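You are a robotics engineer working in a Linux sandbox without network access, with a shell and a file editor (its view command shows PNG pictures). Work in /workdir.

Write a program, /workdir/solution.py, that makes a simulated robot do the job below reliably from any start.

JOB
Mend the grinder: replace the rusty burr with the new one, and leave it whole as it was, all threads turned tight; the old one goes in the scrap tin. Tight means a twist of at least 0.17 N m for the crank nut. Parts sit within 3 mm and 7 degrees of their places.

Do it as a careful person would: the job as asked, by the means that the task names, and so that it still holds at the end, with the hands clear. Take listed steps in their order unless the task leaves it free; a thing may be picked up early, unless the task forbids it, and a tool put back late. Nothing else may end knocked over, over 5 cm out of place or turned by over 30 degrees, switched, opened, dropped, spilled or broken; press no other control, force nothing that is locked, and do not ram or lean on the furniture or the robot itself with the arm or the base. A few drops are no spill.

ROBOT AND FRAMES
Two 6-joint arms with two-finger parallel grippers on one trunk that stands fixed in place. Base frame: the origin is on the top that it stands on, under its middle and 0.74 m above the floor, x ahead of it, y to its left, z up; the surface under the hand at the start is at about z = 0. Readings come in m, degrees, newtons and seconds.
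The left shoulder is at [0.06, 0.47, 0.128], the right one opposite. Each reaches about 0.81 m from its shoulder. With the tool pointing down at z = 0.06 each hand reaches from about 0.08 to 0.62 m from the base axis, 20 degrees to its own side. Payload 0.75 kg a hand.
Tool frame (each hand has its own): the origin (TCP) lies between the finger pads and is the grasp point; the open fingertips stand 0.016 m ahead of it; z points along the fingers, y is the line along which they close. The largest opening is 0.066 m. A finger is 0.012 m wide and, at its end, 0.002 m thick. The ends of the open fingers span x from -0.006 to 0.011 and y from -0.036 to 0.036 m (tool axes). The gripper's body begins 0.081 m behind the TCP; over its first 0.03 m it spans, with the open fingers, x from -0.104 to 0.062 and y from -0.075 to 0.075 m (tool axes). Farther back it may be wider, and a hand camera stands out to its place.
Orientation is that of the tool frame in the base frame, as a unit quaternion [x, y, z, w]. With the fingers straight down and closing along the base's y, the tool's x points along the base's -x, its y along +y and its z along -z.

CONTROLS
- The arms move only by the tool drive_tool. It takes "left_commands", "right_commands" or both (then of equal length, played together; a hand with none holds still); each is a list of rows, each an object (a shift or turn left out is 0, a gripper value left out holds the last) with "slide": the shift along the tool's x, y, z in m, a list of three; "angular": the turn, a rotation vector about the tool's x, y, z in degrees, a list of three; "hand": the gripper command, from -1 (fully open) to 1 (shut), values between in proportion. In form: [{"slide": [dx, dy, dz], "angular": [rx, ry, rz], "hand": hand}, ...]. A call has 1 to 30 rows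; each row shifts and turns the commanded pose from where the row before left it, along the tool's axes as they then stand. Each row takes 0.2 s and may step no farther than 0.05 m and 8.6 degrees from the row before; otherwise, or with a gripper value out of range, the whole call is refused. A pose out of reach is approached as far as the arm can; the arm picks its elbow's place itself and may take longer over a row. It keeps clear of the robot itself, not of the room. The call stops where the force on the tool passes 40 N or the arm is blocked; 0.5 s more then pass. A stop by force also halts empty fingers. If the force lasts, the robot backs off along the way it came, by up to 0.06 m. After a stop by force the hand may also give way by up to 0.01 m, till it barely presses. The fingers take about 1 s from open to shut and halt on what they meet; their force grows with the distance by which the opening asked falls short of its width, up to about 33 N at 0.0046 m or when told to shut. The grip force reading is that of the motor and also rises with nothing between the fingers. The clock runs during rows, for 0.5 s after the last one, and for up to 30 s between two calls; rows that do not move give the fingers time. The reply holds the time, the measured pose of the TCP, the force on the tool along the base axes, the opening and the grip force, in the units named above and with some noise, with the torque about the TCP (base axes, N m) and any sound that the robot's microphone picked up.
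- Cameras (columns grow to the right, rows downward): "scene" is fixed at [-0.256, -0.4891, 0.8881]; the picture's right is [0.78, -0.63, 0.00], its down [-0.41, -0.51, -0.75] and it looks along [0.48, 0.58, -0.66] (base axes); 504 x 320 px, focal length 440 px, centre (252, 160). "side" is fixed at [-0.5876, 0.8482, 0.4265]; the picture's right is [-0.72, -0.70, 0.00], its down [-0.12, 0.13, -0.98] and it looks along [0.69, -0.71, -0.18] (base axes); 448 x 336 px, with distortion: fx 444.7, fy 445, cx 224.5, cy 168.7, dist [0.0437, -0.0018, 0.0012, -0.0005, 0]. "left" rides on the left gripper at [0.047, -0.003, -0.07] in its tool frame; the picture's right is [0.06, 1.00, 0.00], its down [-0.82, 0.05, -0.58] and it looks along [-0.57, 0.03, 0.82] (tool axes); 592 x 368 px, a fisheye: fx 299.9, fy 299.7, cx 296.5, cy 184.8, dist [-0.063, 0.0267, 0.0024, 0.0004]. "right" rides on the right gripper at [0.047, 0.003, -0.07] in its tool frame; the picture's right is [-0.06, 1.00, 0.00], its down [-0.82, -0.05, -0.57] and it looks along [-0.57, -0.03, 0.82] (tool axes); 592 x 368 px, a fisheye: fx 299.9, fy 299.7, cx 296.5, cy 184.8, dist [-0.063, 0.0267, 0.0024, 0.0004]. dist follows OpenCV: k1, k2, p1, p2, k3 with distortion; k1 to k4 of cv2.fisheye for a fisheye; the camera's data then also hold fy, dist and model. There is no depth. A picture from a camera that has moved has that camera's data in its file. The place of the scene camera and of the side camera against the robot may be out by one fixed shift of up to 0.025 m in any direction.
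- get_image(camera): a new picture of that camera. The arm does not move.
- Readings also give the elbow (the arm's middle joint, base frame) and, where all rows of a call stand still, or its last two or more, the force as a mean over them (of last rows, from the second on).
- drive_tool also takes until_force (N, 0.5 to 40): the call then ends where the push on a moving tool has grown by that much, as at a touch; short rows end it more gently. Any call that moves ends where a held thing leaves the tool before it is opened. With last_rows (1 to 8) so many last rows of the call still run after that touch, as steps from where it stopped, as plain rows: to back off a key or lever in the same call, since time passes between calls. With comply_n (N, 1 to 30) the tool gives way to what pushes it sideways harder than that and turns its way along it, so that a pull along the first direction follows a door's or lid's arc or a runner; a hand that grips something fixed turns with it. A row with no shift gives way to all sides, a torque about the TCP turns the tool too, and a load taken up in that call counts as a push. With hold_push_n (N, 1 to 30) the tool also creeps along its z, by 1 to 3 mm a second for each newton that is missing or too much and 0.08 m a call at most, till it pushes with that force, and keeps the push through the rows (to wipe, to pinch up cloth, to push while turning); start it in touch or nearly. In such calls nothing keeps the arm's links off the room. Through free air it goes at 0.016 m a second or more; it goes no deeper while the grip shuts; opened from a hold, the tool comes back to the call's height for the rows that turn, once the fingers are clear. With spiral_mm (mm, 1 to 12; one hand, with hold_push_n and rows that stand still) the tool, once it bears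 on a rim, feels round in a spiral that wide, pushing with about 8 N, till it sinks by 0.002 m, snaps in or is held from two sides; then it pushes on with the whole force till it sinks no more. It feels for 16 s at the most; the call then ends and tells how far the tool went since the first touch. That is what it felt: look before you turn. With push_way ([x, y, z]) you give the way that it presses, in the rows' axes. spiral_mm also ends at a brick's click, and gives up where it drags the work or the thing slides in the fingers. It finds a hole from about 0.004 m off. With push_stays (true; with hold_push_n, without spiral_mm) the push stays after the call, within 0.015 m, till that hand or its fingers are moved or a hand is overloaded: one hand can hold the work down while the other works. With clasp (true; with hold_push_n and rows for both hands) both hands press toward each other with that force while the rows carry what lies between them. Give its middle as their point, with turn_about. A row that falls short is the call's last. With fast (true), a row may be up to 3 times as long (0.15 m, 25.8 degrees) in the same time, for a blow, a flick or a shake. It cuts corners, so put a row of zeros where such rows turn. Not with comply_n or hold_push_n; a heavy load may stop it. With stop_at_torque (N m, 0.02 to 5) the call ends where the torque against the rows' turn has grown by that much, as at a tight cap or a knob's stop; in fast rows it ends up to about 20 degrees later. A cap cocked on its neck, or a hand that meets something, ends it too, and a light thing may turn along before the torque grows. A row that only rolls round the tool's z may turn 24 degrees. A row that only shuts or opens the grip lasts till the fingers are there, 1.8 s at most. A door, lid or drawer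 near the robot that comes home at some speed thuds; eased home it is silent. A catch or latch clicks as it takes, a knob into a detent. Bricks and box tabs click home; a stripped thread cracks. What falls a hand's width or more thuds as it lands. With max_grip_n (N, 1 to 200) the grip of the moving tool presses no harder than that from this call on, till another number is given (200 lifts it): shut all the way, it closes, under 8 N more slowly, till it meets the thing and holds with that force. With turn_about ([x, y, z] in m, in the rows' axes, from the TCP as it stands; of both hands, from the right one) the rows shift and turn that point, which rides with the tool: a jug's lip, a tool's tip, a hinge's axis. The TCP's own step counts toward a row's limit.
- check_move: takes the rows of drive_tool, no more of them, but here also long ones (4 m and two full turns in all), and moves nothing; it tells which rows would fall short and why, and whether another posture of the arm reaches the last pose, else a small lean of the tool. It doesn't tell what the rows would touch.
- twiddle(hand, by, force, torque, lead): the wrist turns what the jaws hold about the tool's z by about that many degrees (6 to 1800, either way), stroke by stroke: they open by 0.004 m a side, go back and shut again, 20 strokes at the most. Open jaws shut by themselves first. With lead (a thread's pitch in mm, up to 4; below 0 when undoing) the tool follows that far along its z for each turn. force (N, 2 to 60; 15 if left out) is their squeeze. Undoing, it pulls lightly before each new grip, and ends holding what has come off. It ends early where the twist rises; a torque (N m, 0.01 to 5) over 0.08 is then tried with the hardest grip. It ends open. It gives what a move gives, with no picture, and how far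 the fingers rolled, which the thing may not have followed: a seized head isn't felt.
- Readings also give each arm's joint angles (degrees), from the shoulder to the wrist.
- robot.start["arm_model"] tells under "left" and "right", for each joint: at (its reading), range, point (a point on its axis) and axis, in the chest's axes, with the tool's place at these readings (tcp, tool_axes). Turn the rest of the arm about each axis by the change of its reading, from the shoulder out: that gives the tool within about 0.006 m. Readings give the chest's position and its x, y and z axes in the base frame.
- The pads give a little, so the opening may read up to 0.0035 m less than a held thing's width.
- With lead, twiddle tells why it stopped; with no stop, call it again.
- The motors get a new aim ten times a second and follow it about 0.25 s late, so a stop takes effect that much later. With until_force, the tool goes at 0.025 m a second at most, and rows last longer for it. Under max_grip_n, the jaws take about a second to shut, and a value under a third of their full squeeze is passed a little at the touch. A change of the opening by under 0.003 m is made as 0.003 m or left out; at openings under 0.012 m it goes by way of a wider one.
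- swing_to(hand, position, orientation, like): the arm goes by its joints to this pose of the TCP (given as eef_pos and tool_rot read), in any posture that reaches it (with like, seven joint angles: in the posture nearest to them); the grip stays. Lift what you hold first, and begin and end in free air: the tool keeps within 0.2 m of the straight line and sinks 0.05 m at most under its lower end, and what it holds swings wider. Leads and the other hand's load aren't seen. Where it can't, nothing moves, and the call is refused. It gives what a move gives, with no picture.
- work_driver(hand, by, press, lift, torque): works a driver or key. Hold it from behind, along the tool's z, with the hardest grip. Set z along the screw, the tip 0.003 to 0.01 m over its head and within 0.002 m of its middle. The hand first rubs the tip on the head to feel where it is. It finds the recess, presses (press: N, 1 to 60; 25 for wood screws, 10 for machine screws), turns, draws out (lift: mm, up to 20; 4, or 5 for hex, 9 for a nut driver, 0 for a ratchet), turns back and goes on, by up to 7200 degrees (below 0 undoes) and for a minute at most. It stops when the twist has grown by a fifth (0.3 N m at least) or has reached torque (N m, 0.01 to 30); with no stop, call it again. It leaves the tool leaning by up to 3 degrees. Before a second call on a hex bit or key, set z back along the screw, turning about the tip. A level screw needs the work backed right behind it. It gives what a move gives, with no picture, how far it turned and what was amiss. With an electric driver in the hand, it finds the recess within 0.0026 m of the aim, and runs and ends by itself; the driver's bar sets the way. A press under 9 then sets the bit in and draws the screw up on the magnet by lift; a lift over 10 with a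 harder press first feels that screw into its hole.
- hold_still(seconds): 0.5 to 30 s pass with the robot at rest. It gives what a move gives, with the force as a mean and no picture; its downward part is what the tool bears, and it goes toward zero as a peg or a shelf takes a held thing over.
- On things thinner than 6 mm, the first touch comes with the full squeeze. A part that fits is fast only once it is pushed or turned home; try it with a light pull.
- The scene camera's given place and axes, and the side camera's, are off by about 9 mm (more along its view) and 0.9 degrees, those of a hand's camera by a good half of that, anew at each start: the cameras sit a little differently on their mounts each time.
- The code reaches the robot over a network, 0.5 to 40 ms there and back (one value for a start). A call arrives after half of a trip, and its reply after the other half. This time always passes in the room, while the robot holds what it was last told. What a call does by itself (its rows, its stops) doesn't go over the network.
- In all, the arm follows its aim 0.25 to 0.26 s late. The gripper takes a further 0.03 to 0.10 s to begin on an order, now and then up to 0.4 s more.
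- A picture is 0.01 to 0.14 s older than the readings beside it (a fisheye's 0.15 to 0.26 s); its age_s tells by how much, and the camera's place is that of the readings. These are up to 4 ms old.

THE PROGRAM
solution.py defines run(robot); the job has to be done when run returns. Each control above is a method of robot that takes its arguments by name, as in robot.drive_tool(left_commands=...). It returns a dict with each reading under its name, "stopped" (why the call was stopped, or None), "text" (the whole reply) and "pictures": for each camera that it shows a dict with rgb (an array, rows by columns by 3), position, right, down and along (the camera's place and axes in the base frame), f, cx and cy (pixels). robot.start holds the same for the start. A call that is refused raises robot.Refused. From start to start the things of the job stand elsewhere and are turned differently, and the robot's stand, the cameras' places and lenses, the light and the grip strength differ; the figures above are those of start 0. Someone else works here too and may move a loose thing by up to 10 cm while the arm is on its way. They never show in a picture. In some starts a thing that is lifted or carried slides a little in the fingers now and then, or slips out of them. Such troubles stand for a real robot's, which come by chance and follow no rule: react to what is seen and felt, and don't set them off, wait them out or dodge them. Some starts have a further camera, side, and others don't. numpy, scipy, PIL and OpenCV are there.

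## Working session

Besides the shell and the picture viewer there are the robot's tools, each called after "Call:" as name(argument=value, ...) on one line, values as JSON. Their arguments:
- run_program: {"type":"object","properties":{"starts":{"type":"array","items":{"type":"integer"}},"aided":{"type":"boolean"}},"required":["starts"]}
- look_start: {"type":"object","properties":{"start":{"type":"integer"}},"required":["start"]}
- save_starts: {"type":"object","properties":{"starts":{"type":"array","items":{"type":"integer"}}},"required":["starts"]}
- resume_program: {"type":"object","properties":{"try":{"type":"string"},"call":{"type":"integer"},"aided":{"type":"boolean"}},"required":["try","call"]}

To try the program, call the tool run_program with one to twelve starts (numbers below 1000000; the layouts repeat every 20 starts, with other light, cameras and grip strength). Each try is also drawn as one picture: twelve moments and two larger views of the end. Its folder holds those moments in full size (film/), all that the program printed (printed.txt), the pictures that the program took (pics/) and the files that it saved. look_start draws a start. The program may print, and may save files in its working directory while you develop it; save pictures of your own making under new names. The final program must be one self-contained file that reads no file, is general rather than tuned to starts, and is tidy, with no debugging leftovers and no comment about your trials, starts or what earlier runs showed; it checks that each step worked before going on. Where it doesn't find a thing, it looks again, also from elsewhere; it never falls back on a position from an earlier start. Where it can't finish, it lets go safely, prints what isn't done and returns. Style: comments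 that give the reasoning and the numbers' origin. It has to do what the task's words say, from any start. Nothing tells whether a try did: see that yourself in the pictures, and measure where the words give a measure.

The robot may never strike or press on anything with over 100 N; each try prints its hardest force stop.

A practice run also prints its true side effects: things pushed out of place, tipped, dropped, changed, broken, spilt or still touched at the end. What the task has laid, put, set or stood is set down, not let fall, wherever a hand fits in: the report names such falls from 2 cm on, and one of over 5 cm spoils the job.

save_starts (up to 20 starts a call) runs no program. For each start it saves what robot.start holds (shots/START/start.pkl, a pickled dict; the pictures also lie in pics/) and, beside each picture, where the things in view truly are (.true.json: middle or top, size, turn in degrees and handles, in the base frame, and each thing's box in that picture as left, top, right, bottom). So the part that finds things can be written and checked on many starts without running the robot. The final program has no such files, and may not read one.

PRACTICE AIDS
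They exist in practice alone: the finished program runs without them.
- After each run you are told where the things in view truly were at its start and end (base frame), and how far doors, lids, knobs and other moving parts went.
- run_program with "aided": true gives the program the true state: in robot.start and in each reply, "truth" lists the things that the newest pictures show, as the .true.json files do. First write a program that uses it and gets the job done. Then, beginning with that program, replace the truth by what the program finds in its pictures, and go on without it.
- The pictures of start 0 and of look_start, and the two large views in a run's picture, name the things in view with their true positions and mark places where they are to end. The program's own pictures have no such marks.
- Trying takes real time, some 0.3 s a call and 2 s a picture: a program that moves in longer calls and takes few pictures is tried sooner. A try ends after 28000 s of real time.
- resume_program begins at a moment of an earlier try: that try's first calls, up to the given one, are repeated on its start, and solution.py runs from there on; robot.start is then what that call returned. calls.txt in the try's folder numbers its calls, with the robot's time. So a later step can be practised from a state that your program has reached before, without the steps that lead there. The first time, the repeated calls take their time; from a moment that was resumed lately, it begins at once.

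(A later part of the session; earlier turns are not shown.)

```bash
cd /workdir && cat src/f_scene.py
```

```text
# ---------------------------------------------------------------- what is where

# A wide search can take one of two close edges for the other; so a narrow one is tried too.
NARROW = (3, 3, 2, 2)
# The slides (mm) and swings (degrees) in the fingers from which a held part's fit is started.
SLIPS = [(0, 0), (4, 0), (0, 8), (0, -8), (8, 0), (0, 18), (0, -18), (12, 0), (16, 0)]


class Scene:
    """Knows where the things are, moves the hands among them and looks at them."""

    def __init__(self, robot):
        self.hands = [Hand(robot, "left"), Hand(robot, "right")]
        self.room = Room([hand.shoulder for hand in self.hands])
        self.body, self.tin = body(), tin()
        self.nut, self.crank, self.hopper = nut(), crank(), hopper()
        self.old, self.new = burr("rusty burr", "rust", "rust"), burr("new burr", "steel", "mirror")
        self.everything = [self.body, self.tin, self.nut, self.crank, self.hopper,
                           self.old, self.new]
        self.leaflet_found = False
        # How unsure the joint offsets of both arms are, and the grinder's x, y and turn. The 2 to 6
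        # degrees by which a hand is off come mostly from the light wrist.
        self.doubt = np.diag(np.r_[np.tile([0.6, 0.7, 0.9, 2.5, 2.5, 2.5], 2) * DEG,
                                   0.05, 0.05, 10 * DEG] ** 2)

    def things(self, *but):
        """The things that are known to lie somewhere."""
        held = [hand.load for hand in self.hands]
        return [thing for thing in self.everything
                if thing.T is not None and thing not in held and thing not in but]

    def over(self, below, place, reach):
        return below.T is not None and (np.abs(apply(inv(below.T), place)[:2]) < reach).all()

    def mounted(self, thing):
        """Whether a thing is on the shaft; no part's hole lets it stray by a fifth of its size."""
        return thing is self.body or (
            thing.T is not None and tilt_of(thing.T) < 30 * DEG
            and self.over(self.body, apply(thing.T, thing.foot * UP), thing.size / 5))

    def on_deck(self, place):
        return place[2] > DECK and self.over(self.body, place, 0.06)

    def in_tin(self, place):
        return self.over(self.tin, place, (0.062, 0.052))

    def grinder(self):
        return [thing for thing in self.things() if self.mounted(thing)]

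    def misfit(self, part):
        """Shift and turn of a part against its place in the grinder."""
        about = pose(part.foot * UP)
        error = gap(about, inv(self.body.T) @ part.T @ about)
        error[5] = wrap(error[5], part.period) if part.period else 0
        return error

    def lies(self, part):
        """Where a part is: in its "seat", elsewhere on the "grinder", on the "table", in the "tin"
        or on its "brim". Seated means within the task's 3 mm and 7 degrees, less the measure's
        error. A part that is right down has been centred by its seat, so its height counts most."""
        if self.mounted(part):
            error = np.abs(self.misfit(part))
            near = (error[:3] < (4 * MM, 4 * MM, 2.5 * MM)).all()
            return "seat" if near and np.linalg.norm(error[3:]) < 6.2 * DEG else "grinder"
        if not self.in_tin(part.centre()):
            return "grinder" if self.on_deck(part.centre()) else "table"
        inside = np.abs(apply(inv(self.tin.T), part.points())[:, :2]) < (0.066, 0.056)
        return "tin" if inside.all() and part.centre()[2] < TIN_FLOOR + 0.03 else "brim"

    # ------------------------------------------------------------ moving about

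    def shape(self, hand):
        points = hand_points(hand.width)
        return np.vstack([points, hand.load.points(hand.held)]) if hand.load else points

    def travel(self, hand, goal):
        """One arm moves at a time, while the other waits over its own side of the table."""
        for other in self.hands:
            if other is not hand:
                self.rest(other)
        self.go(hand, goal)

    def go(self, hand, goal):
        """Moves through free air; with a load at half the speed, so that it does not swing.
        A stretched arm cannot rise from among things, so it first goes back the way it came."""
        floors, shape = self.room.floors(self.things()), self.shape(hand)
        route = self.room.route(floors, hand, goal, shape)
        if route is None and hand.aloft[2, 3] > hand.T[2, 3]:
            hand.line(hand.aloft, step=0.007)
            route = self.room.route(floors, hand, goal, shape)
        if route is None:
            raise Setback(f"the {hand.side} hand has no clear way to {np.round(goal[:3, 3], 2)}")
        if not hand.load:
            route = route[:-2:2] + route[-2:]
        hand.line(*route, step=0.015 if hand.load else 0.027)
        hand.aloft = goal

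    def rest(self, hand):
        """Straight before its shoulder, and higher than anything on the table."""
        place = (0.28, hand.shoulder[1], 0.32)
        if np.linalg.norm(hand.T[:3, 3] - place) > 0.05:
            self.go(hand, pose(place, downward(0)))

    def viewpoint(self, hand, target, distance, heading=None):
        """A pose that shows target just under the fingertips, 22 degrees from the tool's z."""
        heading = hand.bearing(target) if heading is None else heading
        floors, shape = self.room.floors(self.things()), self.shape(hand)
        heights = self.room.heights([thing for thing in self.things()
                                     if np.linalg.norm((thing.centre() - target)[:2]) > 0.03])
        options = []
        for turn, lean, further in itertools.product((0, 25, -25, 50, -50, 90, -90),
                                                     (0, 10, 20, 30), (1, 1.25, 1.6)):
            R = downward(heading + turn * DEG, lean * DEG)
            eye = target - distance * further * R @ (-math.sin(22 * DEG), 0, math.cos(22 * DEG))
            T, sight = pose(eye - R @ hand.eye[:3, 3], R), np.linspace(eye, target, 30)[:-3]
            cost = abs(turn) / 60 + lean / 30 + 2 * (further - 1) + hand.strain(T)
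            if (cost < math.inf and hand.headroom(T) > 0
                    and self.room.depths(floors, hand, T, shape)[1] < 0):
                hidden = self.leaflet_found and (self.room.at(heights, sight) > sight[:, 2]).any()
                options.append((cost + 3 * hidden, T))
        return min(options, key=lambda option: option[0])[1] if options else None

    def look_at(self, hand, target, distance, heading=None):
        """A picture of a place, or None if the hand cannot get one."""
        T = self.viewpoint(hand, target, distance, heading)
        if T is None:
            return None
        if np.linalg.norm(gap(hand.T, T) * (1, 1, 1, 0.1, 0.1, 0.1)) > 0.015:
            self.travel(hand, T)
        return hand.look()

    def nearest(self, place):
        """The hand to look at a place with: one that holds something stays in charge."""
        busy = [hand for hand in self.hands if hand.load]
        return busy[0] if busy else min(
            self.hands, key=lambda hand: np.linalg.norm(hand.shoulder[:2] - place[:2]))

    # ------------------------------------------------------------ measuring

    def around(self, place, *but):
        """What may hide a thing at place."""
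        return ([(thing, thing.T) for thing in self.things(*but) if thing.seen
                 and np.linalg.norm((thing.centre() - place)[:2]) < 0.2]
                + [(hand.load, hand.T @ hand.held) for hand in self.hands
                   if hand.load and hand.load not in but])

    def calibrate(self, hand, view, found):
        """The grinder stands upright and fast, so its picture tells how far the joints' readings
        are off. A Kalman step; the offsets drift a little with posture and load."""
        mine = slice(0, 6) if hand is self.hands[0] else slice(6, 12)
        in_camera, about = inv(view.T) @ found.T @ self.body.middle, self.body.middle

        def error(x):
            camera = hand.fk(hand.q + x[mine])[0] @ hand.eye
            return gap(about, inv(upright(x[12], x[13], 0, x[14])) @ camera @ in_camera)

        P = self.doubt
        P[mine, mine] += np.eye(6) * (0.1 * DEG) ** 2
        noise = (inv(found.info + np.eye(6))
                 + np.diag(np.repeat([0.1 * MM, 0.1 * DEG], 3) ** 2))
        x = before = np.r_[self.hands[0].offset, self.hands[1].offset, self.body.T[:2, 3],
                           yaw_of(self.body.T)]
        say("  calibrate", hand.side, mmdeg(error(x)), round(found.share, 2), found.count)  #D
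        for _ in range(3):
            J = np.array([error(x + 1e-6 * unit) - error(x) for unit in np.eye(15)]).T / 1e-6
            gain = P @ J.T @ inv(J @ P @ J.T + noise)
            x = before - gain @ (error(x) + J @ (before - x))
        self.doubt = P - gain @ J @ P
        hand.offset = x[mine]
        self.hands[0].offset, self.hands[1].offset = x[:6], x[6:12]
        shift = upright(x[12], x[13], 0, x[14]) @ inv(self.body.T)
        for thing in self.grinder():
            thing.T = shift @ thing.T
        view.T = hand.T @ hand.eye

    def sight(self, hand, view):
        """Corrects a hand by the grinder, if the picture shows enough of it."""
        whole = [self.body] + [self.hopper] * (self.hopper in self.things() and self.hopper.seen
                                               and self.lies(self.hopper) == "seat")
        solids = [solid for thing in whole for solid in thing.solids]
        others = self.around(self.body.T[:3, 3], *whole)
        if not self.hopper.seen:
            others.append((self.hopper, self.body.T))
        for options in ({"reaches": (6, 4, 3, 2, 2)}, {"shift": 24}):
            found = measure(view, self.body, self.body.T, (4, 4, 4, 1.5, 1.5, 1.5), others, solids,
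                            **options)
            if found.sure and found.count > 60:
                self.calibrate(hand, view, found)
                return True
        return False

    def face_grinder(self, hand, heading=None):
        """A close picture of the grinder, by which the hand has been corrected."""
        heading = hand.bearing(self.body.T[:3, 3]) if heading is None else heading
        for turn, distance in ((0, 0.22), (0, 0.28), (30, 0.25), (-30, 0.25)):
            top = self.body.T[:3, 3] + 0.11 * UP
            view = self.look_at(hand, top, distance, heading + turn * DEG)
            if view and self.sight(hand, view):
                return view
        raise Setback("the grinder is not to be seen where it stood")

    def sighting(self, view, thing):
        """The best fit of a loose thing: as it was, else anyhow. It may lie on the table, in the
        tin or, after a tumble, on top of the grinder."""
        heights, eye = self.room.heights([self.body]), view.T[:3, 3]

        def in_sight(place):
            sight = np.linspace(place, eye, 60)
            return (np.linalg.norm(place - eye) < 0.6
                    and (self.room.at(heights, sight) < sight[:, 2] + 0.03).all())

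        def possible(found):
            centre = thing.centre(found.T)
            return found.sure and self.room.at(heights, centre) < centre[2]

        def level(place):
            if self.on_deck(place):
                return self.old.hull[:, 2].max() if self.over(self.body, place, 0.025) else DECK
            return TIN_FLOOR * (thing is not self.tin and self.in_tin(place))

        def places(blob):
            height = blob.centre[2] - thing.foot
            yield from filter(in_sight, places_of(view, blob, height))
            if thing.upset:
                yield from filter(self.on_deck, places_of(view, blob, DECK + 0.01 + height))

        best = NO_FIT
        if thing.T is not None and not self.mounted(thing):
            place, R = thing.centre(), thing.levelled(thing.T)[:3, :3]
            guess = thing.lying(place * (1, 1, 0) + level(place) * UP, R)
            best = identify(view, thing, [guess], self.around(place, thing))
        say("    known", thing.name, round(best.share, 2), best.count)  #D
        for blob in thing.blobs:
            if best.sure and best.share > 0.8:
                break
            for place in places(blob):
                # From above a ring looks much the same either way up; only a tumble turns it over.
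                poses = [T for T in guesses(view, thing, blob, place, level(place))
                         if thing.upset or T[2, 2] > -0.5]
                found = identify(view, thing, poses, self.around(place, thing))
                say("    blob", place, round(found.share, 2), found.count, round(tilt_of(found.T) / DEG))  #D
                if possible(found) and evidence(found) > 1.15 * evidence(best) * best.sure:
                    best = found
        if not best.sure:
            return NO_FIT
        # An outline that is a pixel off in size puts a thing millimetres too far or too near. The
        # hand knows the table's height to 1.5 mm, so the rest is taken back along the sight; but
        # what has tumbled may lie on top of something.
        place, lowest = thing.centre(best.T), thing.points(best.T)[:, 2].min()
        likely = np.clip(lowest, -1.5 * MM, math.inf if thing.upset else level(place) + 1.5 * MM)
        shift = (place - eye) * (likely - lowest) / (place - eye)[2]
        return best._replace(T=pose(shift) @ best.T)

    def spot(self, view, thing):
        """Notes where a picture shows a loose thing; tells whether it does."""
        found = self.sighting(view, thing)
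        if found.count:
            self.note(thing, found.T)
        return found.count > 0

    def note(self, thing, T):
        """Takes a fitted pose as the place where a loose thing lies."""
        thing.T, thing.seen = thing.levelled(thing.alike(T)), True
        say("  note", thing.name, versus(thing))  #D

    def spot_mounted(self, view, part):
        """Finds a part on the grinder: in its seat, or stuck on the way there."""
        others, best = self.around(self.body.T[:3, 3], part), NO_FIT
        about = pose(part.pad * UP)

        def refit(T, **options):
            return measure(view, part, T, (0.6, 0.6, 3, 2, 2, 8), others, about=about, **options)

        for height in [0] + part.gates + [THREAD] * (part is self.nut):
            turns = range(0, 360, 20) if height and part is self.crank else [0]
            # Till the nut clamps it, the crank hangs to its knob's side by 4 degrees.
            for turn, droop in itertools.product(turns, [0, 4][:1 + (part is self.crank)]):
                guess = (self.body.T @ upright(0, 0, height, turn * DEG) @ about
                         @ pose(R=rot([droop * DEG, 0, 0])) @ inv(about))
                found = refit(guess)
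                # A burr that is right down has its ears in their slots.
                if found.count and part.marks and (height or part is self.hopper):
                    found = refit(turned(view, part, found.T, others))
                best = max(best, found, refit(guess, reaches=NARROW), key=clearness)
            if best.share > 0.7:
                break
        if best.sure:
            part.T, part.seen = part.alike(best.T), True
            say("  mounted", part.name, mmdeg(self.misfit(part)), round(best.share, 2), versus(part))  #D
        return best.sure

    def weigh(self, hand, view):
        """Measures how the part sits in the fingers. They centre it between them and keep it
        parallel to them, but it may slide or swing along the pads, or have rolled as they shut."""
        part, was, pad = hand.load, hand.T @ hand.held, hand.T @ pose(PAD)
        others = self.around(hand.T[:3, 3], part)

        def refit(T, spread=(3, 1, 3, 1, 4, 3), **options):
            return measure(view, part, T, spread, others, about=inv(T) @ pad, **options)

        best = refit(was, reaches=NARROW) if hand.clearest else NO_FIT
        for slide, swing in SLIPS:
            swung = pad @ pose(R=rot([0, swing * DEG, 0])) @ inv(pad) @ was
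            found = refit(raised(swung, -slide * MM))
            if found.count and part.marks:
                found = refit(turned(view, part, found.T, others))
            best = max(found, best, key=clearness)
            if best.share > max(0.75, hand.clearest - 0.08):
                break
        # A dark part shows poorly before the dark hopper. A clearer measure holds good then,
        # unless this picture speaks against it: a slip by 1.5 mm costs a share of 0.2 or more.
        if (best.share < hand.clearest - 0.15
                and refit(was, [0.02] * 6).share > max(0.5, best.share - 0.14)):
            say("  weigh", part.name, "[] as before", round(best.share, 2))  #D
            return True
        if best.sure:
            held = inv(hand.T) @ best.T
            say("  weigh", part.name, mmdeg(gap(hand.held @ pose(part.pad * UP), held @ pose(part.pad * UP))), round(best.share, 2), best.count)  #D
            hand.held, hand.clearest = held, best.share
        return best.sure

    # ------------------------------------------------------------ searching

    def lookouts(self, near):
        """Pictures of the table, beginning at the place near and going farther and farther."""
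        places = [np.array([x, y, 0.0])
                  for x in (0.12, 0.27, 0.42) for y in np.linspace(-0.4, 0.4, 6)]
        places.sort(key=lambda place: np.linalg.norm(place[:2] - near[:2]))
        first = near * (1, 1, 0)
        for place, turn, distance in ([(first, 0, 0.25), (first, 50, 0.33)]
                                      + [(place, 0, 0.38) for place in places]):
            hand = self.nearest(place)
            if self.room.at(self.room.leaflet * self.leaflet_found, place) < 0.1:
                view = self.look_at(hand, place, distance, hand.bearing(place) + turn * DEG)
                if view:
                    yield view

    def confirm(self, hand, thing):
        """A close look, which tells a thing from a chance likeness to it: from there even the
        nut shows some 50 edge points. On the grinder, the shaft is kept behind the thing."""
        place = thing.centre()
        heading = heading_of(hand.T) if abs(hand.roll_at(hand.T)) < 1 else None
        if self.on_deck(place):
            heading = math.atan2(*(self.body.centre() - place)[1::-1])
        view = self.look_at(hand, place, 0.115 + 0.7 * thing.size, heading)
        found = self.sighting(view, thing) if view else NO_FIT
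        if evidence(found) > 25:
            self.note(thing, found.T)
        return evidence(found) > 25

    def locate(self, thing, hand=None):
        """Looks for a thing where it was last, then round about."""
        near = self.body.T[:3, 3] if thing.T is None else thing.centre()
        hand, views, thing.seen = hand or self.nearest(near), [], False
        if self.over(self.body, near, 0.11) and near[2] > 0.09:
            heading = heading_of(hand.T) if abs(hand.roll_at(hand.T)) < 1 else hand.bearing(near)
            # That it is not right in its seat is believed only after looks from three sides.
            for turn in (0, 40, -40):
                views.append(self.face_grinder(hand, heading + turn * DEG))
                if self.spot_mounted(views[-1], thing) and self.lies(thing) == "seat":
                    break
            if thing.seen:
                return
        elif thing.T is not None and self.confirm(hand, thing):
            return
        thing.upset |= thing.T is not None
        for view in itertools.chain(views, self.lookouts(near)):
            if self.spot(view, thing) and self.confirm(self.nearest(thing.centre()), thing):
                return
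        thing.seen = False
        raise Lost(f"the {thing.name} is not to be found")

    def find_grinder(self, hand):
        """Finds the whole grinder with a hand whose readings may still be off by degrees."""
        solids = self.body.solids + self.hopper.solids + self.crank.solids
        side, blob = np.sign(hand.shoulder[1]), self.body.blobs[0]
        # The places looked at cover what both arms reach, from the middle outward.
        places = [(x, side * y, 0.1) for y in (0.05, 0.2, -0.1, 0.35) for x in (0.25, 0.15, 0.38)]
        if self.body.T is not None:
            places = [self.body.T[:3, 3] + 0.1 * UP] + places
        for place in places:
            view = self.look_at(hand, np.array(place), 0.32)
            for x, y, _ in places_of(view, blob, blob.centre[2]) if view else ():
                found = max((measure(view, self.body, upright(x, y, 0, yaw * DEG),
                                     (15, 15, 15, 4, 4, 10), (), solids,
                                     reaches=(16, 12, 9, 6, 4, 3, 2, 2))
                             for yaw in range(0, 360, 30)), key=lambda f: f.share * f.count)
                if found.sure and found.count > 100:
                    if self.body.T is None:
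                        for thing in (self.body, self.nut, self.crank, self.hopper, self.old):
                            thing.T, thing.seen = upright(*found.T[:2, 3], 0, yaw_of(found.T)), True
                    self.calibrate(hand, view, found)
                    return True
        return False

    def survey(self):
        """Each hand is corrected by the grinder from three sides and then maps its half."""
        views = []
        for hand in sorted(self.hands, key=lambda hand: abs(hand.T[1, 3])):
            if not self.find_grinder(hand):
                raise Trouble(f"the {hand.side} hand does not find the grinder")
            place = self.body.T[:3, 3]
            for turn in (-40, 40):
                view = self.look_at(hand, place + 0.1 * UP, 0.28, hand.bearing(place) + turn * DEG)
                if view and self.sight(hand, view):
                    views.append(view)
            for out in np.sign(hand.shoulder[1]) * np.array([0.05, 0.2]):
                view = self.look_at(hand, place + (0.05, out, 0), 0.38, heading=0)
                if view:
                    views.append(view)
        self.leaflet_found = self.room.find_leaflet(views, self.body.T[:3, 3])
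        if not self.leaflet_found:
            raise Trouble("the leaflet is not to be found, so it cannot be kept clear of")
        # From here on the grinder is the fixed point that the hands are corrected by.
        self.doubt[12:], self.doubt[:, 12:] = 0, 0
        say("survey", versus(self.body), [hand.offset / DEG for hand in self.hands])  #D
        for thing in (self.tin, self.new):
            found = max((self.sighting(view, thing) for view in views), key=evidence)
            if evidence(found) > 40:
                self.note(thing, found.T)
            else:
                self.locate(thing)
```

```bash
cd /workdir && cat src/b_vision.py
```

```text
# ---------------------------------------------------------------- pictures

# Colour of each material as log(r/g), log(g/b) and log brightness, then their spreads. They are
# sampled from pictures balanced on the table top, which takes out the light and the colour cast.
COLOURS = {
    "table": ((0.12, 0.29, 5.10), (0.045, 0.07, 0.25)),
    "wood": ((0.41, 0.50, 4.60), (0.09, 0.13, 0.42)),
    "green": ((-0.50, 0.36, 3.75), (0.25, 0.18, 0.55)),
    "brass": ((0.33, 1.40, 4.30), (0.13, 0.40, 0.60)),
    "black": ((0.09, 0.10, 3.75), (0.09, 0.11, 0.42)),
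    "red": ((1.35, 0.12, 4.20), (0.35, 0.18, 0.45)),
    "rust": ((0.49, 0.28, 3.95), (0.09, 0.09, 0.45)),
    "steel": ((0.06, 0.08, 5.00), (0.07, 0.09, 0.42)),
}
# Steel takes the colour of what it mirrors, so any edge will do for it.
LOOSE = ("any", "steel", "mirror")


def sample(image, pixels):
    """The image's values at an array of (column, row) pairs, between the pixels too."""
    grid = np.asarray(pixels, np.float32).reshape(len(pixels), -1, 2)
    values = cv2.remap(image, grid[..., 0], grid[..., 1], cv2.INTER_LINEAR,
                       borderMode=cv2.BORDER_REPLICATE)
    return values.reshape(*np.shape(pixels)[:-1], *image.shape[2:])


class View:
    """A hand's fisheye picture, and for each material how well each pixel matches it."""

    def __init__(self, picture):
        raw = np.asarray(picture["rgb"], np.float32)
        self.height, self.width = raw.shape[:2]
        self.focal = np.array([picture["f"], picture["fy"]])
        self.centre = np.array([picture["cx"], picture["cy"]])
        self.dist = picture["dist"]
        self.T = pose(picture["position"],
                      square_up([picture["right"], picture["down"], picture["along"]]))
        self.rgb = cv2.GaussianBlur(raw, (0, 0), 0.6)
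        # 8 grey levels are added so that the grain of dark pixels does not count as colour.
        logs = np.log(self.rgb + 8)
        colour = np.dstack([logs[..., 0] - logs[..., 1], logs[..., 1] - logs[..., 2],
                            np.log(self.rgb.mean(2) + 8)])
        table = np.float32(COLOURS["table"][0])
        on_table = (np.abs(colour - table) < (0.13, 0.14, 0.45)).all(2) & (raw.max(2) < 252)
        if on_table.mean() > 0.04:
            colour -= np.median(colour[on_table], 0) - table
        like = {name: np.exp(-0.5 * (((colour - np.float32(mean)) / np.float32(spread)) ** 2)
                             .sum(2)) / np.float32(np.prod(spread))
                for name, (mean, spread) in COLOURS.items()}
        total = sum(like.values()) + 0.02
        self.like = {name: value / total for name, value in like.items()}
        self.like["any"] = 1 - self.like["table"]
        self.blurred = {name: cv2.GaussianBlur(value, (0, 0), 1.5)
                        for name, value in self.like.items()}
        self.hidden = np.zeros(raw.shape[:2], np.uint8)

    def stretch(self, angle):
        """By how much the lens stretches an angle from its axis (OpenCV's fisheye model)."""
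        k, square = self.dist, angle * angle
        return 1 + square * (k[0] + square * (k[1] + square * (k[2] + square * k[3])))

    def project(self, points):
        """Pixels of points given in the camera's frame."""
        X = np.asarray(points, float)
        r = np.hypot(X[..., 0], X[..., 1]) + 1e-12
        angle = np.minimum(np.arctan2(r, X[..., 2]), 1.5)
        return X[..., :2] * (angle * self.stretch(angle) / r)[..., None] * self.focal + self.centre

    def rays(self, pixels):
        """Unit rays in the camera's frame."""
        xy = (np.asarray(pixels, float) - self.centre) / self.focal
        angle = r = np.linalg.norm(xy, axis=-1, keepdims=True) + 1e-12
        for _ in range(6):
            angle = r / self.stretch(angle)
        return np.concatenate([xy / r * np.sin(angle), np.cos(angle)], -1)

    def shows(self, pixels, margin=4):
        inside = ((pixels > margin) & (pixels < (self.width - 1 - margin,
                                                 self.height - 1 - margin))).all(-1)
        return inside & (sample(self.hidden, pixels) == 0)

    def match(self, stuff, points):
        """How much the picture looks like a material at points of the room, and which it shows."""
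        pixels = self.project(apply(inv(self.T), points))
        shown = self.shows(pixels)
        return sample(self.like[stuff], pixels) * shown, shown


# ---------------------------------------------------------------- solids and their outlines

class Lathe:
    """A profile of (radius, height) points in mm, swept round an upright axis. rims are the
    points that make an edge. Those of a sharp solid show even against its own material."""

    def __init__(self, stuff, profile, rims=None, at=(0, 0), sharp=False):
        self.stuff, self.sharp, self.profile = stuff, sharp, np.array(profile, float) * MM
        self.rims = range(len(profile)) if rims is None else rims
        self.at = np.array([*at, 0]) * MM
        self.centre = self.at + self.profile[:, 1].mean() * UP
        self.hull = self.at + np.array([r * toward(a) + z * UP for r, z in self.profile
                                        for a in np.arange(0, 6.2, 0.4 if r > 0.015 else 1)])

    def hit(self, eye, rays):
        """How far from eye each ray first meets the solid."""
        o, (dx, dy, dz) = eye - self.at, rays.T
        best = np.full(len(rays), np.inf)
        with np.errstate(divide="ignore", invalid="ignore"):
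            for (r0, z0), (r1, z1) in zip(self.profile[:-1], self.profile[1:]):
                if z0 == z1:
                    t = (z0 - o[2]) / dz
                    r = np.hypot(o[0] + t * dx, o[1] + t * dy)
                    best = np.where((t > 0) & (t < best) & ((r - r0) * (r - r1) <= 0), t, best)
                    continue
                slope = (r1 - r0) / (z1 - z0)
                r = r0 + slope * (o[2] - z0)
                a = dx * dx + dy * dy - (slope * dz) ** 2
                b = o[0] * dx + o[1] * dy - r * slope * dz
                root = np.sqrt(b * b - a * (o[0] ** 2 + o[1] ** 2 - r * r))
                for t in ((-b - root) / a, (-b + root) / a):
                    z = o[2] + t * dz
                    best = np.where((t > 0) & (t < best) & ((z - z0) * (z - z1) <= 0), t, best)
        return best

    def edges(self, eye, step):
        """Points and tangents of the rims, and of the flanks where the sight grazes them."""
        o, points, tangents = eye - self.at, [np.zeros((0, 3))], [np.zeros((0, 3))]
        for r, z in self.profile[list(self.rims)]:
            a = np.linspace(0, 2 * np.pi, max(16, int(2 * np.pi * r / step)), endpoint=False)
            points.append(np.c_[r * np.cos(a), r * np.sin(a), np.full(len(a), z)])
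            tangents.append(np.c_[-np.sin(a), np.cos(a), 0 * a])
        for (r0, z0), (r1, z1) in zip(self.profile[:-1], self.profile[1:]):
            if abs(z1 - z0) < 2 * MM:
                continue
            graze = (r0 + (r1 - r0) / (z1 - z0) * (o[2] - z0)) / (math.hypot(*o[:2]) + 1e-9)
            if abs(graze) > 0.98:
                continue
            count = max(1, int(abs(z1 - z0) / step))
            for side in (-1, 1):
                out = toward(math.atan2(o[1], o[0]) + side * math.acos(graze))
                a, b = r0 * out + z0 * UP, r1 * out + z1 * UP
                points.append(a + np.outer((np.arange(count) + 0.5) / count, b - a))
                tangents.append(np.tile((b - a) / np.linalg.norm(b - a), (count, 1)))
        return np.vstack(points) + self.at, np.vstack(tangents)


class Box:
    """A block between the given x, y and z limits in mm."""

    def __init__(self, stuff, x, y, z, sharp=False):
        self.stuff, self.sharp = stuff, sharp
        self.low, self.high = np.array([x, y, z], float).T * MM
        self.centre = (self.low + self.high) / 2
        self.hull = np.stack(np.meshgrid(*[np.linspace(a, b, 2 + int((b - a) / 0.02)) for a, b
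                                           in zip(self.low, self.high)]), -1).reshape(-1, 3)

    def hit(self, eye, rays):
        """How far from eye each ray first meets the block."""
        with np.errstate(divide="ignore", invalid="ignore"):
            a, b = (self.low - eye) / rays, (self.high - eye) / rays
        near, far = np.minimum(a, b).max(1), np.maximum(a, b).min(1)
        return np.where((near <= far) & (near > 0), near, np.inf)

    def edges(self, _eye, step):
        """Points and tangents of the twelve edges, which are the same from anywhere."""
        points, tangents = [], []
        for i, j, k in ((0, 1, 2), (1, 2, 0), (2, 0, 1)):
            length = self.high[i] - self.low[i]
            count = int(length / step)
            for a in (self.low, self.high):
                for b in (self.low, self.high):
                    line = np.zeros((count, 3))
                    line[:, i] = self.low[i] + (np.arange(count) + 0.5) / max(count, 1) * length
                    line[:, j], line[:, k] = a[j], b[k]
                    points.append(line)
                    tangents.append(np.tile(np.eye(3)[i], (count, 1)))
        return np.vstack(points), np.vstack(tangents)


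def cast(items, rays):
    """Depth and index (-1: none) of the first of the (solid, pose) items that each ray meets."""
    depths = np.array([solid.hit(inv(T)[:3, 3], rays @ T[:3, :3]) for solid, T in items])
    first = depths.min(0)
    return first, np.where(np.isfinite(first), depths.argmin(0), -1)


# Edge points in the camera's frame, their pixels, outward normals and the material within.
Outline = namedtuple("Outline", "points pixels normals stuff")


def normals_of(view, points, tangents):
    pixels = view.project(points)
    along = view.project(points + 1e-4 * tangents) - pixels
    along /= np.linalg.norm(along, axis=1, keepdims=True) + 1e-12
    return pixels, np.c_[along[:, 1], -along[:, 0]]


def outline(view, solids, T, others=(), spacing=5):
    """Visible edges of solids at pose T where the material changes; others may hide them."""
    eye = inv(T)[:3, 3]
    step = spacing * np.linalg.norm(eye - solids[0].centre) / view.focal[0]
    found = [solid.edges(eye, step) for solid in solids]
    owner = np.concatenate([np.full(len(points), i) for i, (points, _) in enumerate(found)])
    points = apply(T, np.vstack([points for points, _ in found]))
    pixels, normals = normals_of(view, points, np.vstack([t for _, t in found]) @ T[:3, :3].T)
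    keep = view.shows(pixels)
    if not keep.any():
        return Outline(*[np.zeros((0, n)) for n in (3, 2, 2)], np.zeros(0, str))
    owner, points, pixels, normals = owner[keep], points[keep], pixels[keep], normals[keep]
    items = [(solid, T) for solid in solids] + list(others)
    rays = view.rays(np.vstack([pixels, pixels + normals, pixels - normals]))
    depth, index = cast(items, rays)
    _, ahead, behind = np.split(index, 3)
    # Rays a pixel to either side of an edge tell what lies within and without it.
    flip = (ahead == owner) & (behind != owner)
    normals[flip] *= -1
    inner, outer = np.where(flip, ahead, behind), np.where(flip, behind, ahead)
    stuff = np.array([solid.stuff for solid, _ in items] + ["none"])
    covered = np.linalg.norm(points, axis=1) - depth[:len(points)]
    border = (covered < 4 * MM) & (inner == owner) & (stuff[inner] != stuff[outer])
    crease = (covered < MM) & np.array([solid.sharp for solid in solids])[owner]
    # Steel that stands upright mirrors the table, and so has no outline against it. That goes for
    # a thing's walls or, if it lies on its side, for its flat faces.
    if abs(view.T[2, :3] @ T[:3, 2]) > 0.7:
        border &= stuff[inner] != "mirror"
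    else:
        level = (rays @ T[:3, 2] * depth).reshape(3, -1) - points @ T[:3, 2]
        face = np.abs(np.where(flip, level[1], level[2])) < 0.01 * MM
        seen = ~face | (stuff[inner] != "steel") | (stuff[outer] != "none")
        border, crease = border & seen, crease & seen
    keep = np.r_[np.flatnonzero(border), np.flatnonzero(crease)]
    # Edges that are seen one upon another count once.
    keep = keep[np.unique(pixels[keep] // 3 @ (1, 1000), return_index=True)[1]]
    return Outline(points[keep], pixels[keep], normals[keep],
                   np.where(border, stuff[inner], "any")[keep])


# ---------------------------------------------------------------- fitting outlines to a picture

def find_edges(view, edge, reach):
    """How far along each normal the material ends (pixels), and how sure that is (0 to 1)."""
    s = np.arange(-reach - 2, reach + 2.01, 0.5)
    across = np.c_[-edge.normals[:, 1], edge.normals[:, 0]]
    grid = (edge.pixels[:, None, None] + s[None, :, None, None] * edge.normals[:, None, None]
            + np.array([-1, 0, 1])[None, None, :, None] * across[:, None, None])
    rgb = sample(view.rgb, grid).mean(2)
    like = np.zeros(rgb.shape[:2])
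    for stuff in set(edge.stuff):
        mine = edge.stuff == stuff
        like[mine] = -s / 8 if stuff in LOOSE else sample(view.like[stuff], grid[mine]).mean(2)
    change = np.linalg.norm(rgb[:, 2:] - rgb[:, :-2], axis=2)[:, 2:-2]
    inner, s = change[:, 1:-1], s[4:-4]
    contrast = inner / (rgb.mean(2)[:, 4:-4] + 20)
    # An edge is a peak of change at which the material stops. A contrast of 12 % stands clear
    # of the grain and counts in full; among equals the stronger and the nearer one wins.
    score = (((inner >= change[:, :-2]) & (inner > change[:, 2:]))
             * np.clip(like[:, :-8] - like[:, 8:], 0, 1) * np.minimum(contrast / 0.12, 1)
             * (1 + 0.3 * np.minimum(contrast, 1)) * (1 - 0.3 * (s / reach) ** 2))
    rows, best = np.arange(len(score)), score.argmax(1)
    a, b, c = (change[rows, best + i] for i in range(3))
    score = score[rows, best]
    return (s[best] + np.clip(0.25 * (a - c) / np.minimum(a - 2 * b + c, -1e-6), -0.5, 0.5),
            np.minimum(score / 0.5, 1) * (score > 0.12))


def best_shift(view, edge, reach):
    """The shift in pixels that lays an outline best over its materials, and how well it lies."""
    steps = np.linspace(-reach, reach, 2 * int(reach / 2.5) + 1) * (reach >= 2.5)
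    shifts = np.stack(np.meshgrid(steps, steps), -1).reshape(-1, 2)
    total = np.zeros(len(shifts))
    groups = [(stuff, np.flatnonzero(edge.stuff == stuff))
              for stuff in sorted(set(edge.stuff) & set(COLOURS))]
    # Steel seldom shows its own colour, but the table stops on one side of its edges.
    if len(edge.stuff) and np.isin(edge.stuff, LOOSE).all():
        groups.append(("any", np.arange(len(edge.stuff))))
    for stuff, mine in groups:
        some, like = mine[::max(1, len(mine) // 60)], view.blurred[stuff]
        at, out = edge.pixels[some][:, None] + shifts, 3 * edge.normals[some][:, None]
        step = sample(like, at - out) - sample(like, at + out)
        total += len(mine) ** 0.5 * (np.abs(step) if stuff == "any" else step).mean(0)
    return shifts[total.argmax()], total.max()


# A fitted pose, its information matrix (shift and turn of the frame that was fitted), the share of
# the outline that the picture bears out, the number of such points, and whether that is proof.
Fit = namedtuple("Fit", "T info share count sure")
NO_FIT = Fit(np.eye(4), np.zeros((6, 6)), 0.0, 0, False)


def fit(view, outline_at, guess, spread, about, shift=0, reaches=(9, 6, 4, 3, 2, 2)):
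    """Moves a pose (in the camera's frame) till its outline lies on the picture's edges.

    spread is how far the guess is trusted, as shifts and turns of the frame "about" that rides
    on the thing; with shift, the outline is first sought that many pixels round the guess.
    Then its points seek their edges within ever smaller reaches, in pixels.
    """
    start = T = guess @ about
    prior = np.diag(1 / np.square(spread))
    for reach in ([None] if shift else []) + list(reaches):
        edge = outline_at(T @ inv(about))
        if len(edge.pixels) < 12:
            return NO_FIT
        slope = np.stack([((view.project(edge.points + 1e-5 * axis) - edge.pixels)
                           * edge.normals).sum(1) / 1e-5 for axis in T[:3, :3].T], 1)
        J = np.c_[slope, np.cross(apply(inv(T), edge.points), slope)]
        if reach is None:
            off, sure, reach = edge.normals @ best_shift(view, edge, shift)[0], 1.0, 1000
        else:
            off, sure = find_edges(view, edge, reach)
        back, step = gap(np.eye(4), inv(T) @ start), np.zeros(6)
        for _ in range(5):
            # Neighbouring points share their errors, so each counts as good to one pixel.
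            weight = sure / (1 + ((off - J @ step) / max(0.5, reach / 4)) ** 2)
            info = J.T @ (J * weight[:, None])
            step = np.linalg.solve(info + prior, J.T @ (weight * off) + prior @ back)
        T = T @ moved(np.eye(4), step)
    good = (sure > 0) & (np.abs(off - J @ step) < 1.2)
    # Print and clutter can bear out half of any outline by chance, and more of a short one for
    # which any edge will do.
    chance = 0.55 + 0.17 * np.isin(edge.stuff, LOOSE).mean() * min(1, 140 / len(good))
    return Fit(T @ inv(about), info, good.mean(), int(good.sum()),
               good.mean() > chance and good.sum() >= 16)
```

```bash
cd /workdir && cat src/c_model.py; cat dev/newtest.py; cat dev/zoom.py | head -60
```

```text
# ---------------------------------------------------------------- the things of the job

# The fingers' largest opening.
OPEN = 0.066
# The middle of the pads' last centimetre, in the tool frame.
PAD = np.array([4, 0, 14]) * MM
# Heights over the table.
SHAFT_TIP = 194 * MM
DECK = 97 * MM
TIN_FLOOR = 4 * MM
ALL_ROUND = range(-165, 181, 15)

# A disc or ring by which a thing is first noticed: material, centre, inner and outer radius.
Blob = namedtuple("Blob", "stuff centre inner outer")
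# The tool's pose in a part's frame, the opening that it reads there, and how awkward that is.
# A rough grip only gets hold of the part somehow, and may turn it as the fingers shut.
Grip = namedtuple("Grip", "T width cost rough", defaults=[False])


class Thing:
    """Something to be found in pictures. Its sizes are in mm, measured in close pictures; those
    of the grinder's parts are given as they sit in the whole grinder, crank toward -y.
    T is its pose as last known, seen tells whether nothing has happened to it since, and upset
    whether it may ever have tumbled.

    It looks the same after a turn by period (0: any turn). rests are the ways it can lie on a
    table, as a tilt about y after a turn about z, in degrees.
    """

    def __init__(self, name, solids, blobs, period=2 * math.pi, rests=((0, 0),)):
        self.name, self.solids, self.period = name, solids, period
        self.blobs = [Blob(stuff, np.array(centre) * MM, inner * MM, outer * MM)
                      for stuff, centre, inner, outer in blobs]
        self.rests = [rot([0, tilt * DEG, 0]) @ rot(turn * DEG * UP) for tilt, turn in rests]
        self.hull = np.vstack([solid.hull for solid in solids])
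        self.foot = self.hull[:, 2].min()
        self.middle = pose((self.hull.min(0) + self.hull.max(0)) / 2)
        self.size = np.linalg.norm(np.ptp(self.hull, axis=0))
        self.T, self.seen, self.upset, self.marks = None, False, False, []

    def points(self, T=None):
        return apply(self.T if T is None else T, self.hull)

    def centre(self, T=None):
        return ((self.T if T is None else T) @ self.middle)[:3, 3]

    def alike(self, T):
        """Of the poses that look like T, the one nearest to the last known."""
        turn = 0 if self.T is None else yaw_of(inv(self.T) @ T)
        return T @ upright(0, 0, 0, (wrap(turn, self.period) if self.period else 0) - turn)

    def levelled(self, T):
        """A thing that seems to lie nearly flat does lie flat, the more so if it never tumbled."""
        lean = np.cross(T[:3, 2], UP) * np.sign(T[2, 2])
        if np.linalg.norm(lean) > (5 if self.upset else 20) * DEG:
            return T
        return pose(self.centre(T), rot(lean) @ T[:3, :3]) @ inv(self.middle)

    def lying(self, place, R):
        """The pose with the turn R whose middle is over place and whose lowest point is at it."""
        T = pose(place, R) @ inv(self.middle)
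        return raised(T, place[2] - self.points(T)[:, 2].min())


class Part(Thing):
    """A thing that is carried. On the way to its seat it has to enter something at each of the
    heights in gates. With its grips it can be seated; rescues take it up however it has fallen.
    On its side it rests just as well after a turn about its axis by roll."""

    def __init__(self, name, solids, blobs, period, rests, roll, gates, grips, rescues):
        super().__init__(name, solids, blobs, period, rests)
        self.gates, self.grips, self.rescues = [gate * MM for gate in gates], grips, rescues
        self.marks = [solid for solid in solids if isinstance(solid, Box) and period == math.pi]
        self.pad = apply(grips[0].T, PAD)[2]
        self.clear = SHAFT_TIP - self.foot
        self.layings = np.array([rest @ rot(turn * DEG * UP) for rest in self.rests
                                 for turn in range(0, 360, roll)])

    def clearance(self, grip, ups):
        """The open hand's least height over a table on which the part lies, for each of the
        directions ups in its frame. The hand may lean 4 degrees more than is read."""
        shape = hand_points(opening(grip.width))
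        hand = apply(grip.T, shape) @ ups.T - 4 * DEG * (PAD[2] - shape[:, 2:])
        return hand.min(0) - (self.hull @ ups.T).min(0)

    def laying(self, grip, upright_worth=2.0):
        """The best way to lay the part down with a grip, and its price. That counts the part's
        tilt, the hand's lean and, most of all, any want of room for the hand."""
        ups = self.layings[:, 2]
        cost = (upright_worth * np.arccos(ups[:, 2].clip(-1, 1)) + slant(-ups @ grip.T[:3, 2])
                + 2 * np.maximum(0, -self.clearance(grip, ups)) / MM)
        return self.layings[cost.argmin()], cost.min()

    def rough_grips(self):
        """Grips from all sides on the part as it lies. The narrowest turn it least."""
        middle = apply(self.T, self.blobs[0].centre)
        for turn, lean, up in itertools.product(ALL_ROUND, range(-45, 46, 15), (0, 3 * MM)):
            R = downward(turn * DEG, lean * DEG)
            x, y, _ = ((self.points() - middle) @ R).T
            low, high = np.percentile(y[np.abs(x) < 0.015], (0, 100))
            T = pose(middle + R[:, 1] * (low + high) / 2 + up * UP, R) @ pose(-PAD)
            if high - low < OPEN - 0.01:
                yield Grip(inv(self.T) @ T, high - low, 50 * (high - low) + 200 * up, True)


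def slant(cosine):
    """The price of a hand that leans from straight down: 1 at 45 degrees."""
    return (np.arccos(np.clip(cosine, -1, 1)) / (45 * DEG)) ** 2


def grips_on(pad, width, turns, leans, at=(0, 0), point=PAD, cost=0.0):
    """Grips across an upright cylinder, with the given point of the tool at the height pad.
    width is the opening that is read on it; it is a little under the size, as the pads give."""
    return [Grip(pose(np.array([*at, pad]) * MM, downward(turn * DEG, lean * DEG)) @ pose(-point),
                 width * MM, cost) for turn in turns for lean in leans]


def opening(width):
    """12 mm to spare on each side: safe for the approach, yet clear of the neighbours."""
    return min(OPEN, width + 0.024)


def body():
    """Bare steel only mirrors what is round it, so it hides things but gives no outline."""
    return Thing("grinder", [
        Box("wood", (-60.2, 60.2), (-60.2, 60.2), (88.8, 97)),
        Box("wood", (-54.5, 54.5), (-54.5, 54.5), (10, 88.8)),
        Box("wood", (-61.2, 61.2), (-77, 77), (0, 10)),
        Box("mirror", (-72, -54), (-7, 7), (27, 41)),
        Lathe("black", [(31.9, 97), (31.9, 107.5), (26, 107.5)], rims=[0, 1]),
        Lathe("mirror", [(5, 97), (5, 180), (3, 180), (3, 194), (0, 194)], rims=[]),
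    ], [("green", (0, 0, 150), 24, 48)])


def tin():
    walls = ([Box("red", x, (-53, 53), (0, 25)) for x in ((-63, -62), (62, 63))]
             + [Box("red", (-63, 63), y, (0, 25)) for y in ((-53, -52), (52, 53))])
    return Thing("scrap tin", [Box("red", (-62, 62), (-52, 52), (0, 4))] + walls,
                 [("red", (0, 0, 15), 0, 58)], math.pi)


def nut():
    """It is held on the wrist's axis, so that the last joint alone can turn it."""
    return Part("crank nut", [
        Lathe("brass", [(3.2, 181), (7, 181), (7, 186), (12.05, 186), (12.7, 186.65),
                        (12.7, 194.35), (12.05, 195), (3.6, 195)], rims=range(1, 7)),
        Lathe("brass", [(3.6, 195), (3.2, 195), (3.2, 181)], rims=[1, 2], sharp=True),
    ], [("brass", (0, 0, 190), 4, 12)], 0, [(0, 0), (43, 0), (90, 0), (180, 0)], roll=15,
        gates=[13], grips=grips_on(185.5, 23.8, ALL_ROUND, [0], point=PAD * UP),
        rescues=grips_on(188.5, 23.8, ALL_ROUND, ALL_ROUND))


def crank():
    """Its gates are the shaft's tip and the flat that drives it. A lean of 12 degrees shows the
    camera its hub. It tumbles about its long arm, so a rescue takes the knob; standing on its
    head it hides that, and is first laid on its side by the arm."""
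    return Part("crank", [
        Lathe("black", [(4, 169), (10.9, 169), (10.9, 181), (4, 181)], rims=[1, 2]),
        Box("black", (-6.9, 6.9), (-89, 0), (169.5, 174)),
        Lathe("wood", [(7, 174), (7, 181.1), (12.9, 189), (12.9, 203.9), (10.6, 207.5), (7, 209),
                       (0, 209)], rims=range(6), at=(0, -82.2)),
    ], [("wood", (0, -82.2, 197), 0, 12), ("black", (0, 0, 175), 4, 11)], 2 * math.pi,
        [(0, 0), (75, 0), (-75, 0), (132, -17), (-132, 17), (162, -90)], roll=360,
        gates=[25, 11], grips=grips_on(175, 21.5, (-90, 90), [12]),
        rescues=grips_on(196, 25.5, ALL_ROUND, range(-120, 121, 15), at=(0, -82.2))
        + grips_on(173, 13.3, (-90, 90), (165, 180, 195), at=(0, -52)))


def hopper():
    """Its enamel is so glossy that the cone's outside may take any colour. A rescue takes the
    hub from above or, as it barely fits between the fingers, at some cost the collar from below."""
    return Part("hopper", [
        Lathe("green", [(50.3, 151), (50.3, 152), (47.7, 152), (25.5, 118), (25.5, 107),
                        (29.1, 107), (29.1, 119.5)], rims=[0, 1, 4, 5], sharp=True),
        Lathe("any", [(29.1, 119.5), (50.3, 151)], rims=[1]),
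        Lathe("green", [(5, 138), (10.9, 138), (10.9, 169), (5, 169)], rims=[1, 2], sharp=True),
        Box("green", (-4, 4), (-44, 44), (144, 149), sharp=True),
    ], [("green", (0, 0, 145), 20, 46)], math.pi, [(0, 0), (64, 0), (157, 0), (180, 0)], roll=15,
        gates=[56, 42, 12], grips=grips_on(153, 21.5, (-90, 90), [12]),
        rescues=grips_on(160, 21.5, ALL_ROUND, range(-45, 46, 15))
        + grips_on(113, 57.5, ALL_ROUND, [*range(-180, -104, 10), *range(110, 180, 10)], cost=1))


def burr(name, face, wall):
    """A ring with two ears, held above them for its seat and between them for a rescue from
    below. The new one's faces look grey, while its walls mirror what is round it.
    Seen from the side, it shows as a patch rather than a ring."""
    ears = [Box(face, (-8.4, 8.4), y, (97, 106), sharp=True) for y in ((24, 32.1), (-32.1, -24))]
    return Part(name, [
        Lathe(face, [(24.9, 118.3), (24.9, 119), (20.6, 119)], rims=[1, 2], sharp=True),
        Lathe(face, [(16.6, 97), (24.9, 97), (24.9, 97.7)], rims=[1], sharp=True),
        Lathe(wall, [(24.9, 97.7), (24.9, 118.3)], rims=[]),
        Lathe(wall, [(20.6, 119), (16.6, 97)], rims=[1] if wall == "mirror" else []),
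    ] + ears, [(face, (0, 0, 108), 17, 25), (face, (0, 0, 108), 0, 14)], math.pi,
        [(0, 0), (90, -30), (90, 0), (90, 30), (180, 0)], roll=180, gates=[11],
        grips=[grip for turn in range(-60, 61, 15) for grip in
               grips_on(114.3, 49.5, (turn - 90, turn + 90), (12, 24), cost=(turn / 60) ** 2)],
        rescues=grips_on(114.3, 49.5, ALL_ROUND, range(-45, 46, 15))
        + grips_on(108, 49.5, (-120, -90, -60, 60, 90, 120), ALL_ROUND))


@functools.lru_cache
def hand_points(width):
    """Points on the fingers, their rail, the camera, the motor's box and the wrist: x range,
    y range and z in mm, from the gripper's data and its pictures."""
    half = width / MM / 2
    blocks = [((0, 10), (half, half + 3), 16), ((-8, 14), (half, half + 10), -6),
              ((-18, 18), (half, half + 20), -28), ((-27, 20), (half, half + 32), -52),
              ((-28, 28), (0, 80), -72), ((40, 66), (0, 22), -58), ((-104, -50), (0, 45), -94),
              ((-50, 62), (0, 45), -100), ((-50, 62), (0, 45), -125), ((-45, 45), (0, 45), -150),
              ((-45, 45), (0, 45), -175)]
    points = np.vstack([Box("black", x, y, (z, z)).hull for x, y, z in blocks])
    return np.unique(np.vstack([points, points * (1, -1, 1)]), axis=0)


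def finger_edges(width):
    """Three straight outline edges of each finger, as (side, from, to) in the tool frame."""
    for side in (-1, 1):
        near, far = (np.array([x * MM, side * width / 2, 16 * MM]) for x in (9.6, -0.8))
        yield side, far + 55 * MM * np.array([-0.37, side * 0.10, -1]), far
        yield side, far, near
        yield side, near, near + 22 * MM * np.array([0.20, side * 0.43, -1])


def finger_outline(view, width, T):
    """The outline of the fingertips, with the tool at T in the camera's frame."""
    points, tangents = [], []
    for side, a, b in finger_edges(width):
        share = np.linspace(0.12, 0.88, max(8, int(np.linalg.norm(b - a) / (1.5 * MM))))
        points.append(a + np.outer(share, b - a))
        tangents.append(np.tile(side * (b - a), (len(share), 1)))
    points = apply(T, np.vstack(points))
    pixels, normals = normals_of(view, points, np.vstack(tangents) @ T[:3, :3].T)
    keep = view.shows(pixels)
    return Outline(points[keep], pixels[keep], normals[keep], np.full(keep.sum(), "black"))


def hide_fingers(view, width, T):
    """Marks the pixels that the fingers and their carriers cover."""
    for side in (-1, 1):
        corners = np.array([(-27, 7, -54), (-0.8, 0, 16), (9.6, 0, 16), (13.6, 8.6, -4),
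                            (17, 30, -20), (18, 70, -22), (-27, 90, -54)]) * (MM, side * MM, MM)
        corners[:, 1] += side * width / 2
        rim = np.vstack([np.linspace(a, b, 10) for a, b in zip(corners, np.roll(corners, -1, 0))])
        shape = [np.round(view.project(apply(T, rim))).astype(np.int32)]
        cv2.fillPoly(view.hidden, shape, 1)
        cv2.polylines(view.hidden, shape, True, 1, 7)
    # The lens shows nothing of use beyond 62 degrees from its axis.
    pixels = np.dstack(np.meshgrid(np.arange(view.width), np.arange(view.height)))
    view.hidden[view.rays(pixels)[..., 2] < math.cos(62 * DEG)] = 1
"""newtest.py [v]: the standing new burr, found afresh near its true place and judged by its axis"""
import sys,time; sys.path.insert(0,'/workdir/dev')
from see import *
D=[d for d in pickle.load(open('/workdir/dev/tumbleset.pkl','rb')) if 'new' in d['name'] and d['tilt']<140 and d['i']!=47]
J=loadjob('036_start103',1); th=J.new; th.upset=True; th.T=None
YAW={'025':159,'036':177,'043':-59}
def one(d):
    v=View(d['pic']); v.T=d['cam']; hide_fingers(v,d['width'],inv(d['eye'])); eye=v.T[:3,3]
    best=NO_FIT; t0=time.time()
    for blob in th.blobs:
        if best.sure and best.share>0.8: break
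        for p in places_of(v,blob,blob.centre[2]-th.foot):
            if np.linalg.norm((p-d['c'])[:2])<0.06:
                f=identify(v,th,list(guesses(v,th,blob,p,0)))
                if f.sure and evidence(f)>1.15*evidence(best)*best.sure or not best.sure and evidence(f)>evidence(best): best=f
    f=best; off=math.acos(np.clip(f.T[:3,2]@toward(YAW[d['run'][:3]]*DEG),-1,1))/DEG
    res='miss' if not f.sure else 'ok' if off<15 else 'flip' if off>165 else 'wrong'
    dist=np.linalg.norm(eye-d['c'])
    return res,dist,time.time()-t0,zoomed(v,th,f.T if f.count else th.lying(d['c']*(1,1,0),np.eye(3)),f"{d['i']} {res} {f.share:.2f}/{f.count} {off:.0f}",200),f.share
R=Pool(2).map(one,D,1)
print('near',dict(Counter(r[0] for r in R if r[1]<0.25)),'far',dict(Counter(r[0] for r in R if r[1]>=0.25)),'time %.1f'%np.mean([r[2] for r in R]),'share %.3f'%np.mean([r[4] for r in R if r[1]<0.25]))
grid([r[3] for r in R],8,'/workdir/v/a.png')
"""zoom.py run pics name [half]: crops round the best fit of a thing"""
import sys; sys.path.insert(0,'/workdir/dev')
from load import *
ims=[]
name=sys.argv[2]; S=int(sys.argv[3]) if len(sys.argv)>3 else 400
for spec in sys.argv[1].split('+'):
    run,idx=spec.split(':'); P=pictures(run); F=list(stream(f'/workdir/runs/{run}/fits.pkl'))
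    for i in map(int,idx.split(',')):
        fs=[f for f in F if f['pic']==i and f['name']==name and len(f['px'])]
        if not fs: print('none',i); continue
        f=max(fs,key=lambda f:f['count']*(1.5-0.5/max(f['share'],.01))); v=View(P[i][0])
        lo,hi=f['px'].min(0),f['px'].max(0); px=(lo+hi)/2; half=(hi-lo).max()*0.65+4; s=S/2/half
        M=np.array([[-s,0,S/2+s*px[0]],[0,-s,S/2+s*px[1]]])
        im=cv2.warpAffine(np.ascontiguousarray(P[i][0]['rgb'][:,:,::-1]),M,(S,S),flags=cv2.INTER_CUBIC)
        for u,g in zip(f['px'],f['good']): cv2.circle(im,tuple(np.round((M@np.r_[u,1])*8).astype(int)),10,(255,255,0) if g else (255,0,255),-1,cv2.LINE_AA,3)
        cv2.putText(im,f"{run[4:]} {i} {f['share']:.2f}/{f['count']}",(3,14),0,0.5,(0,255,255),1); ims.append(im)
grid(ims,1600//S,'/workdir/v/a.png')
```

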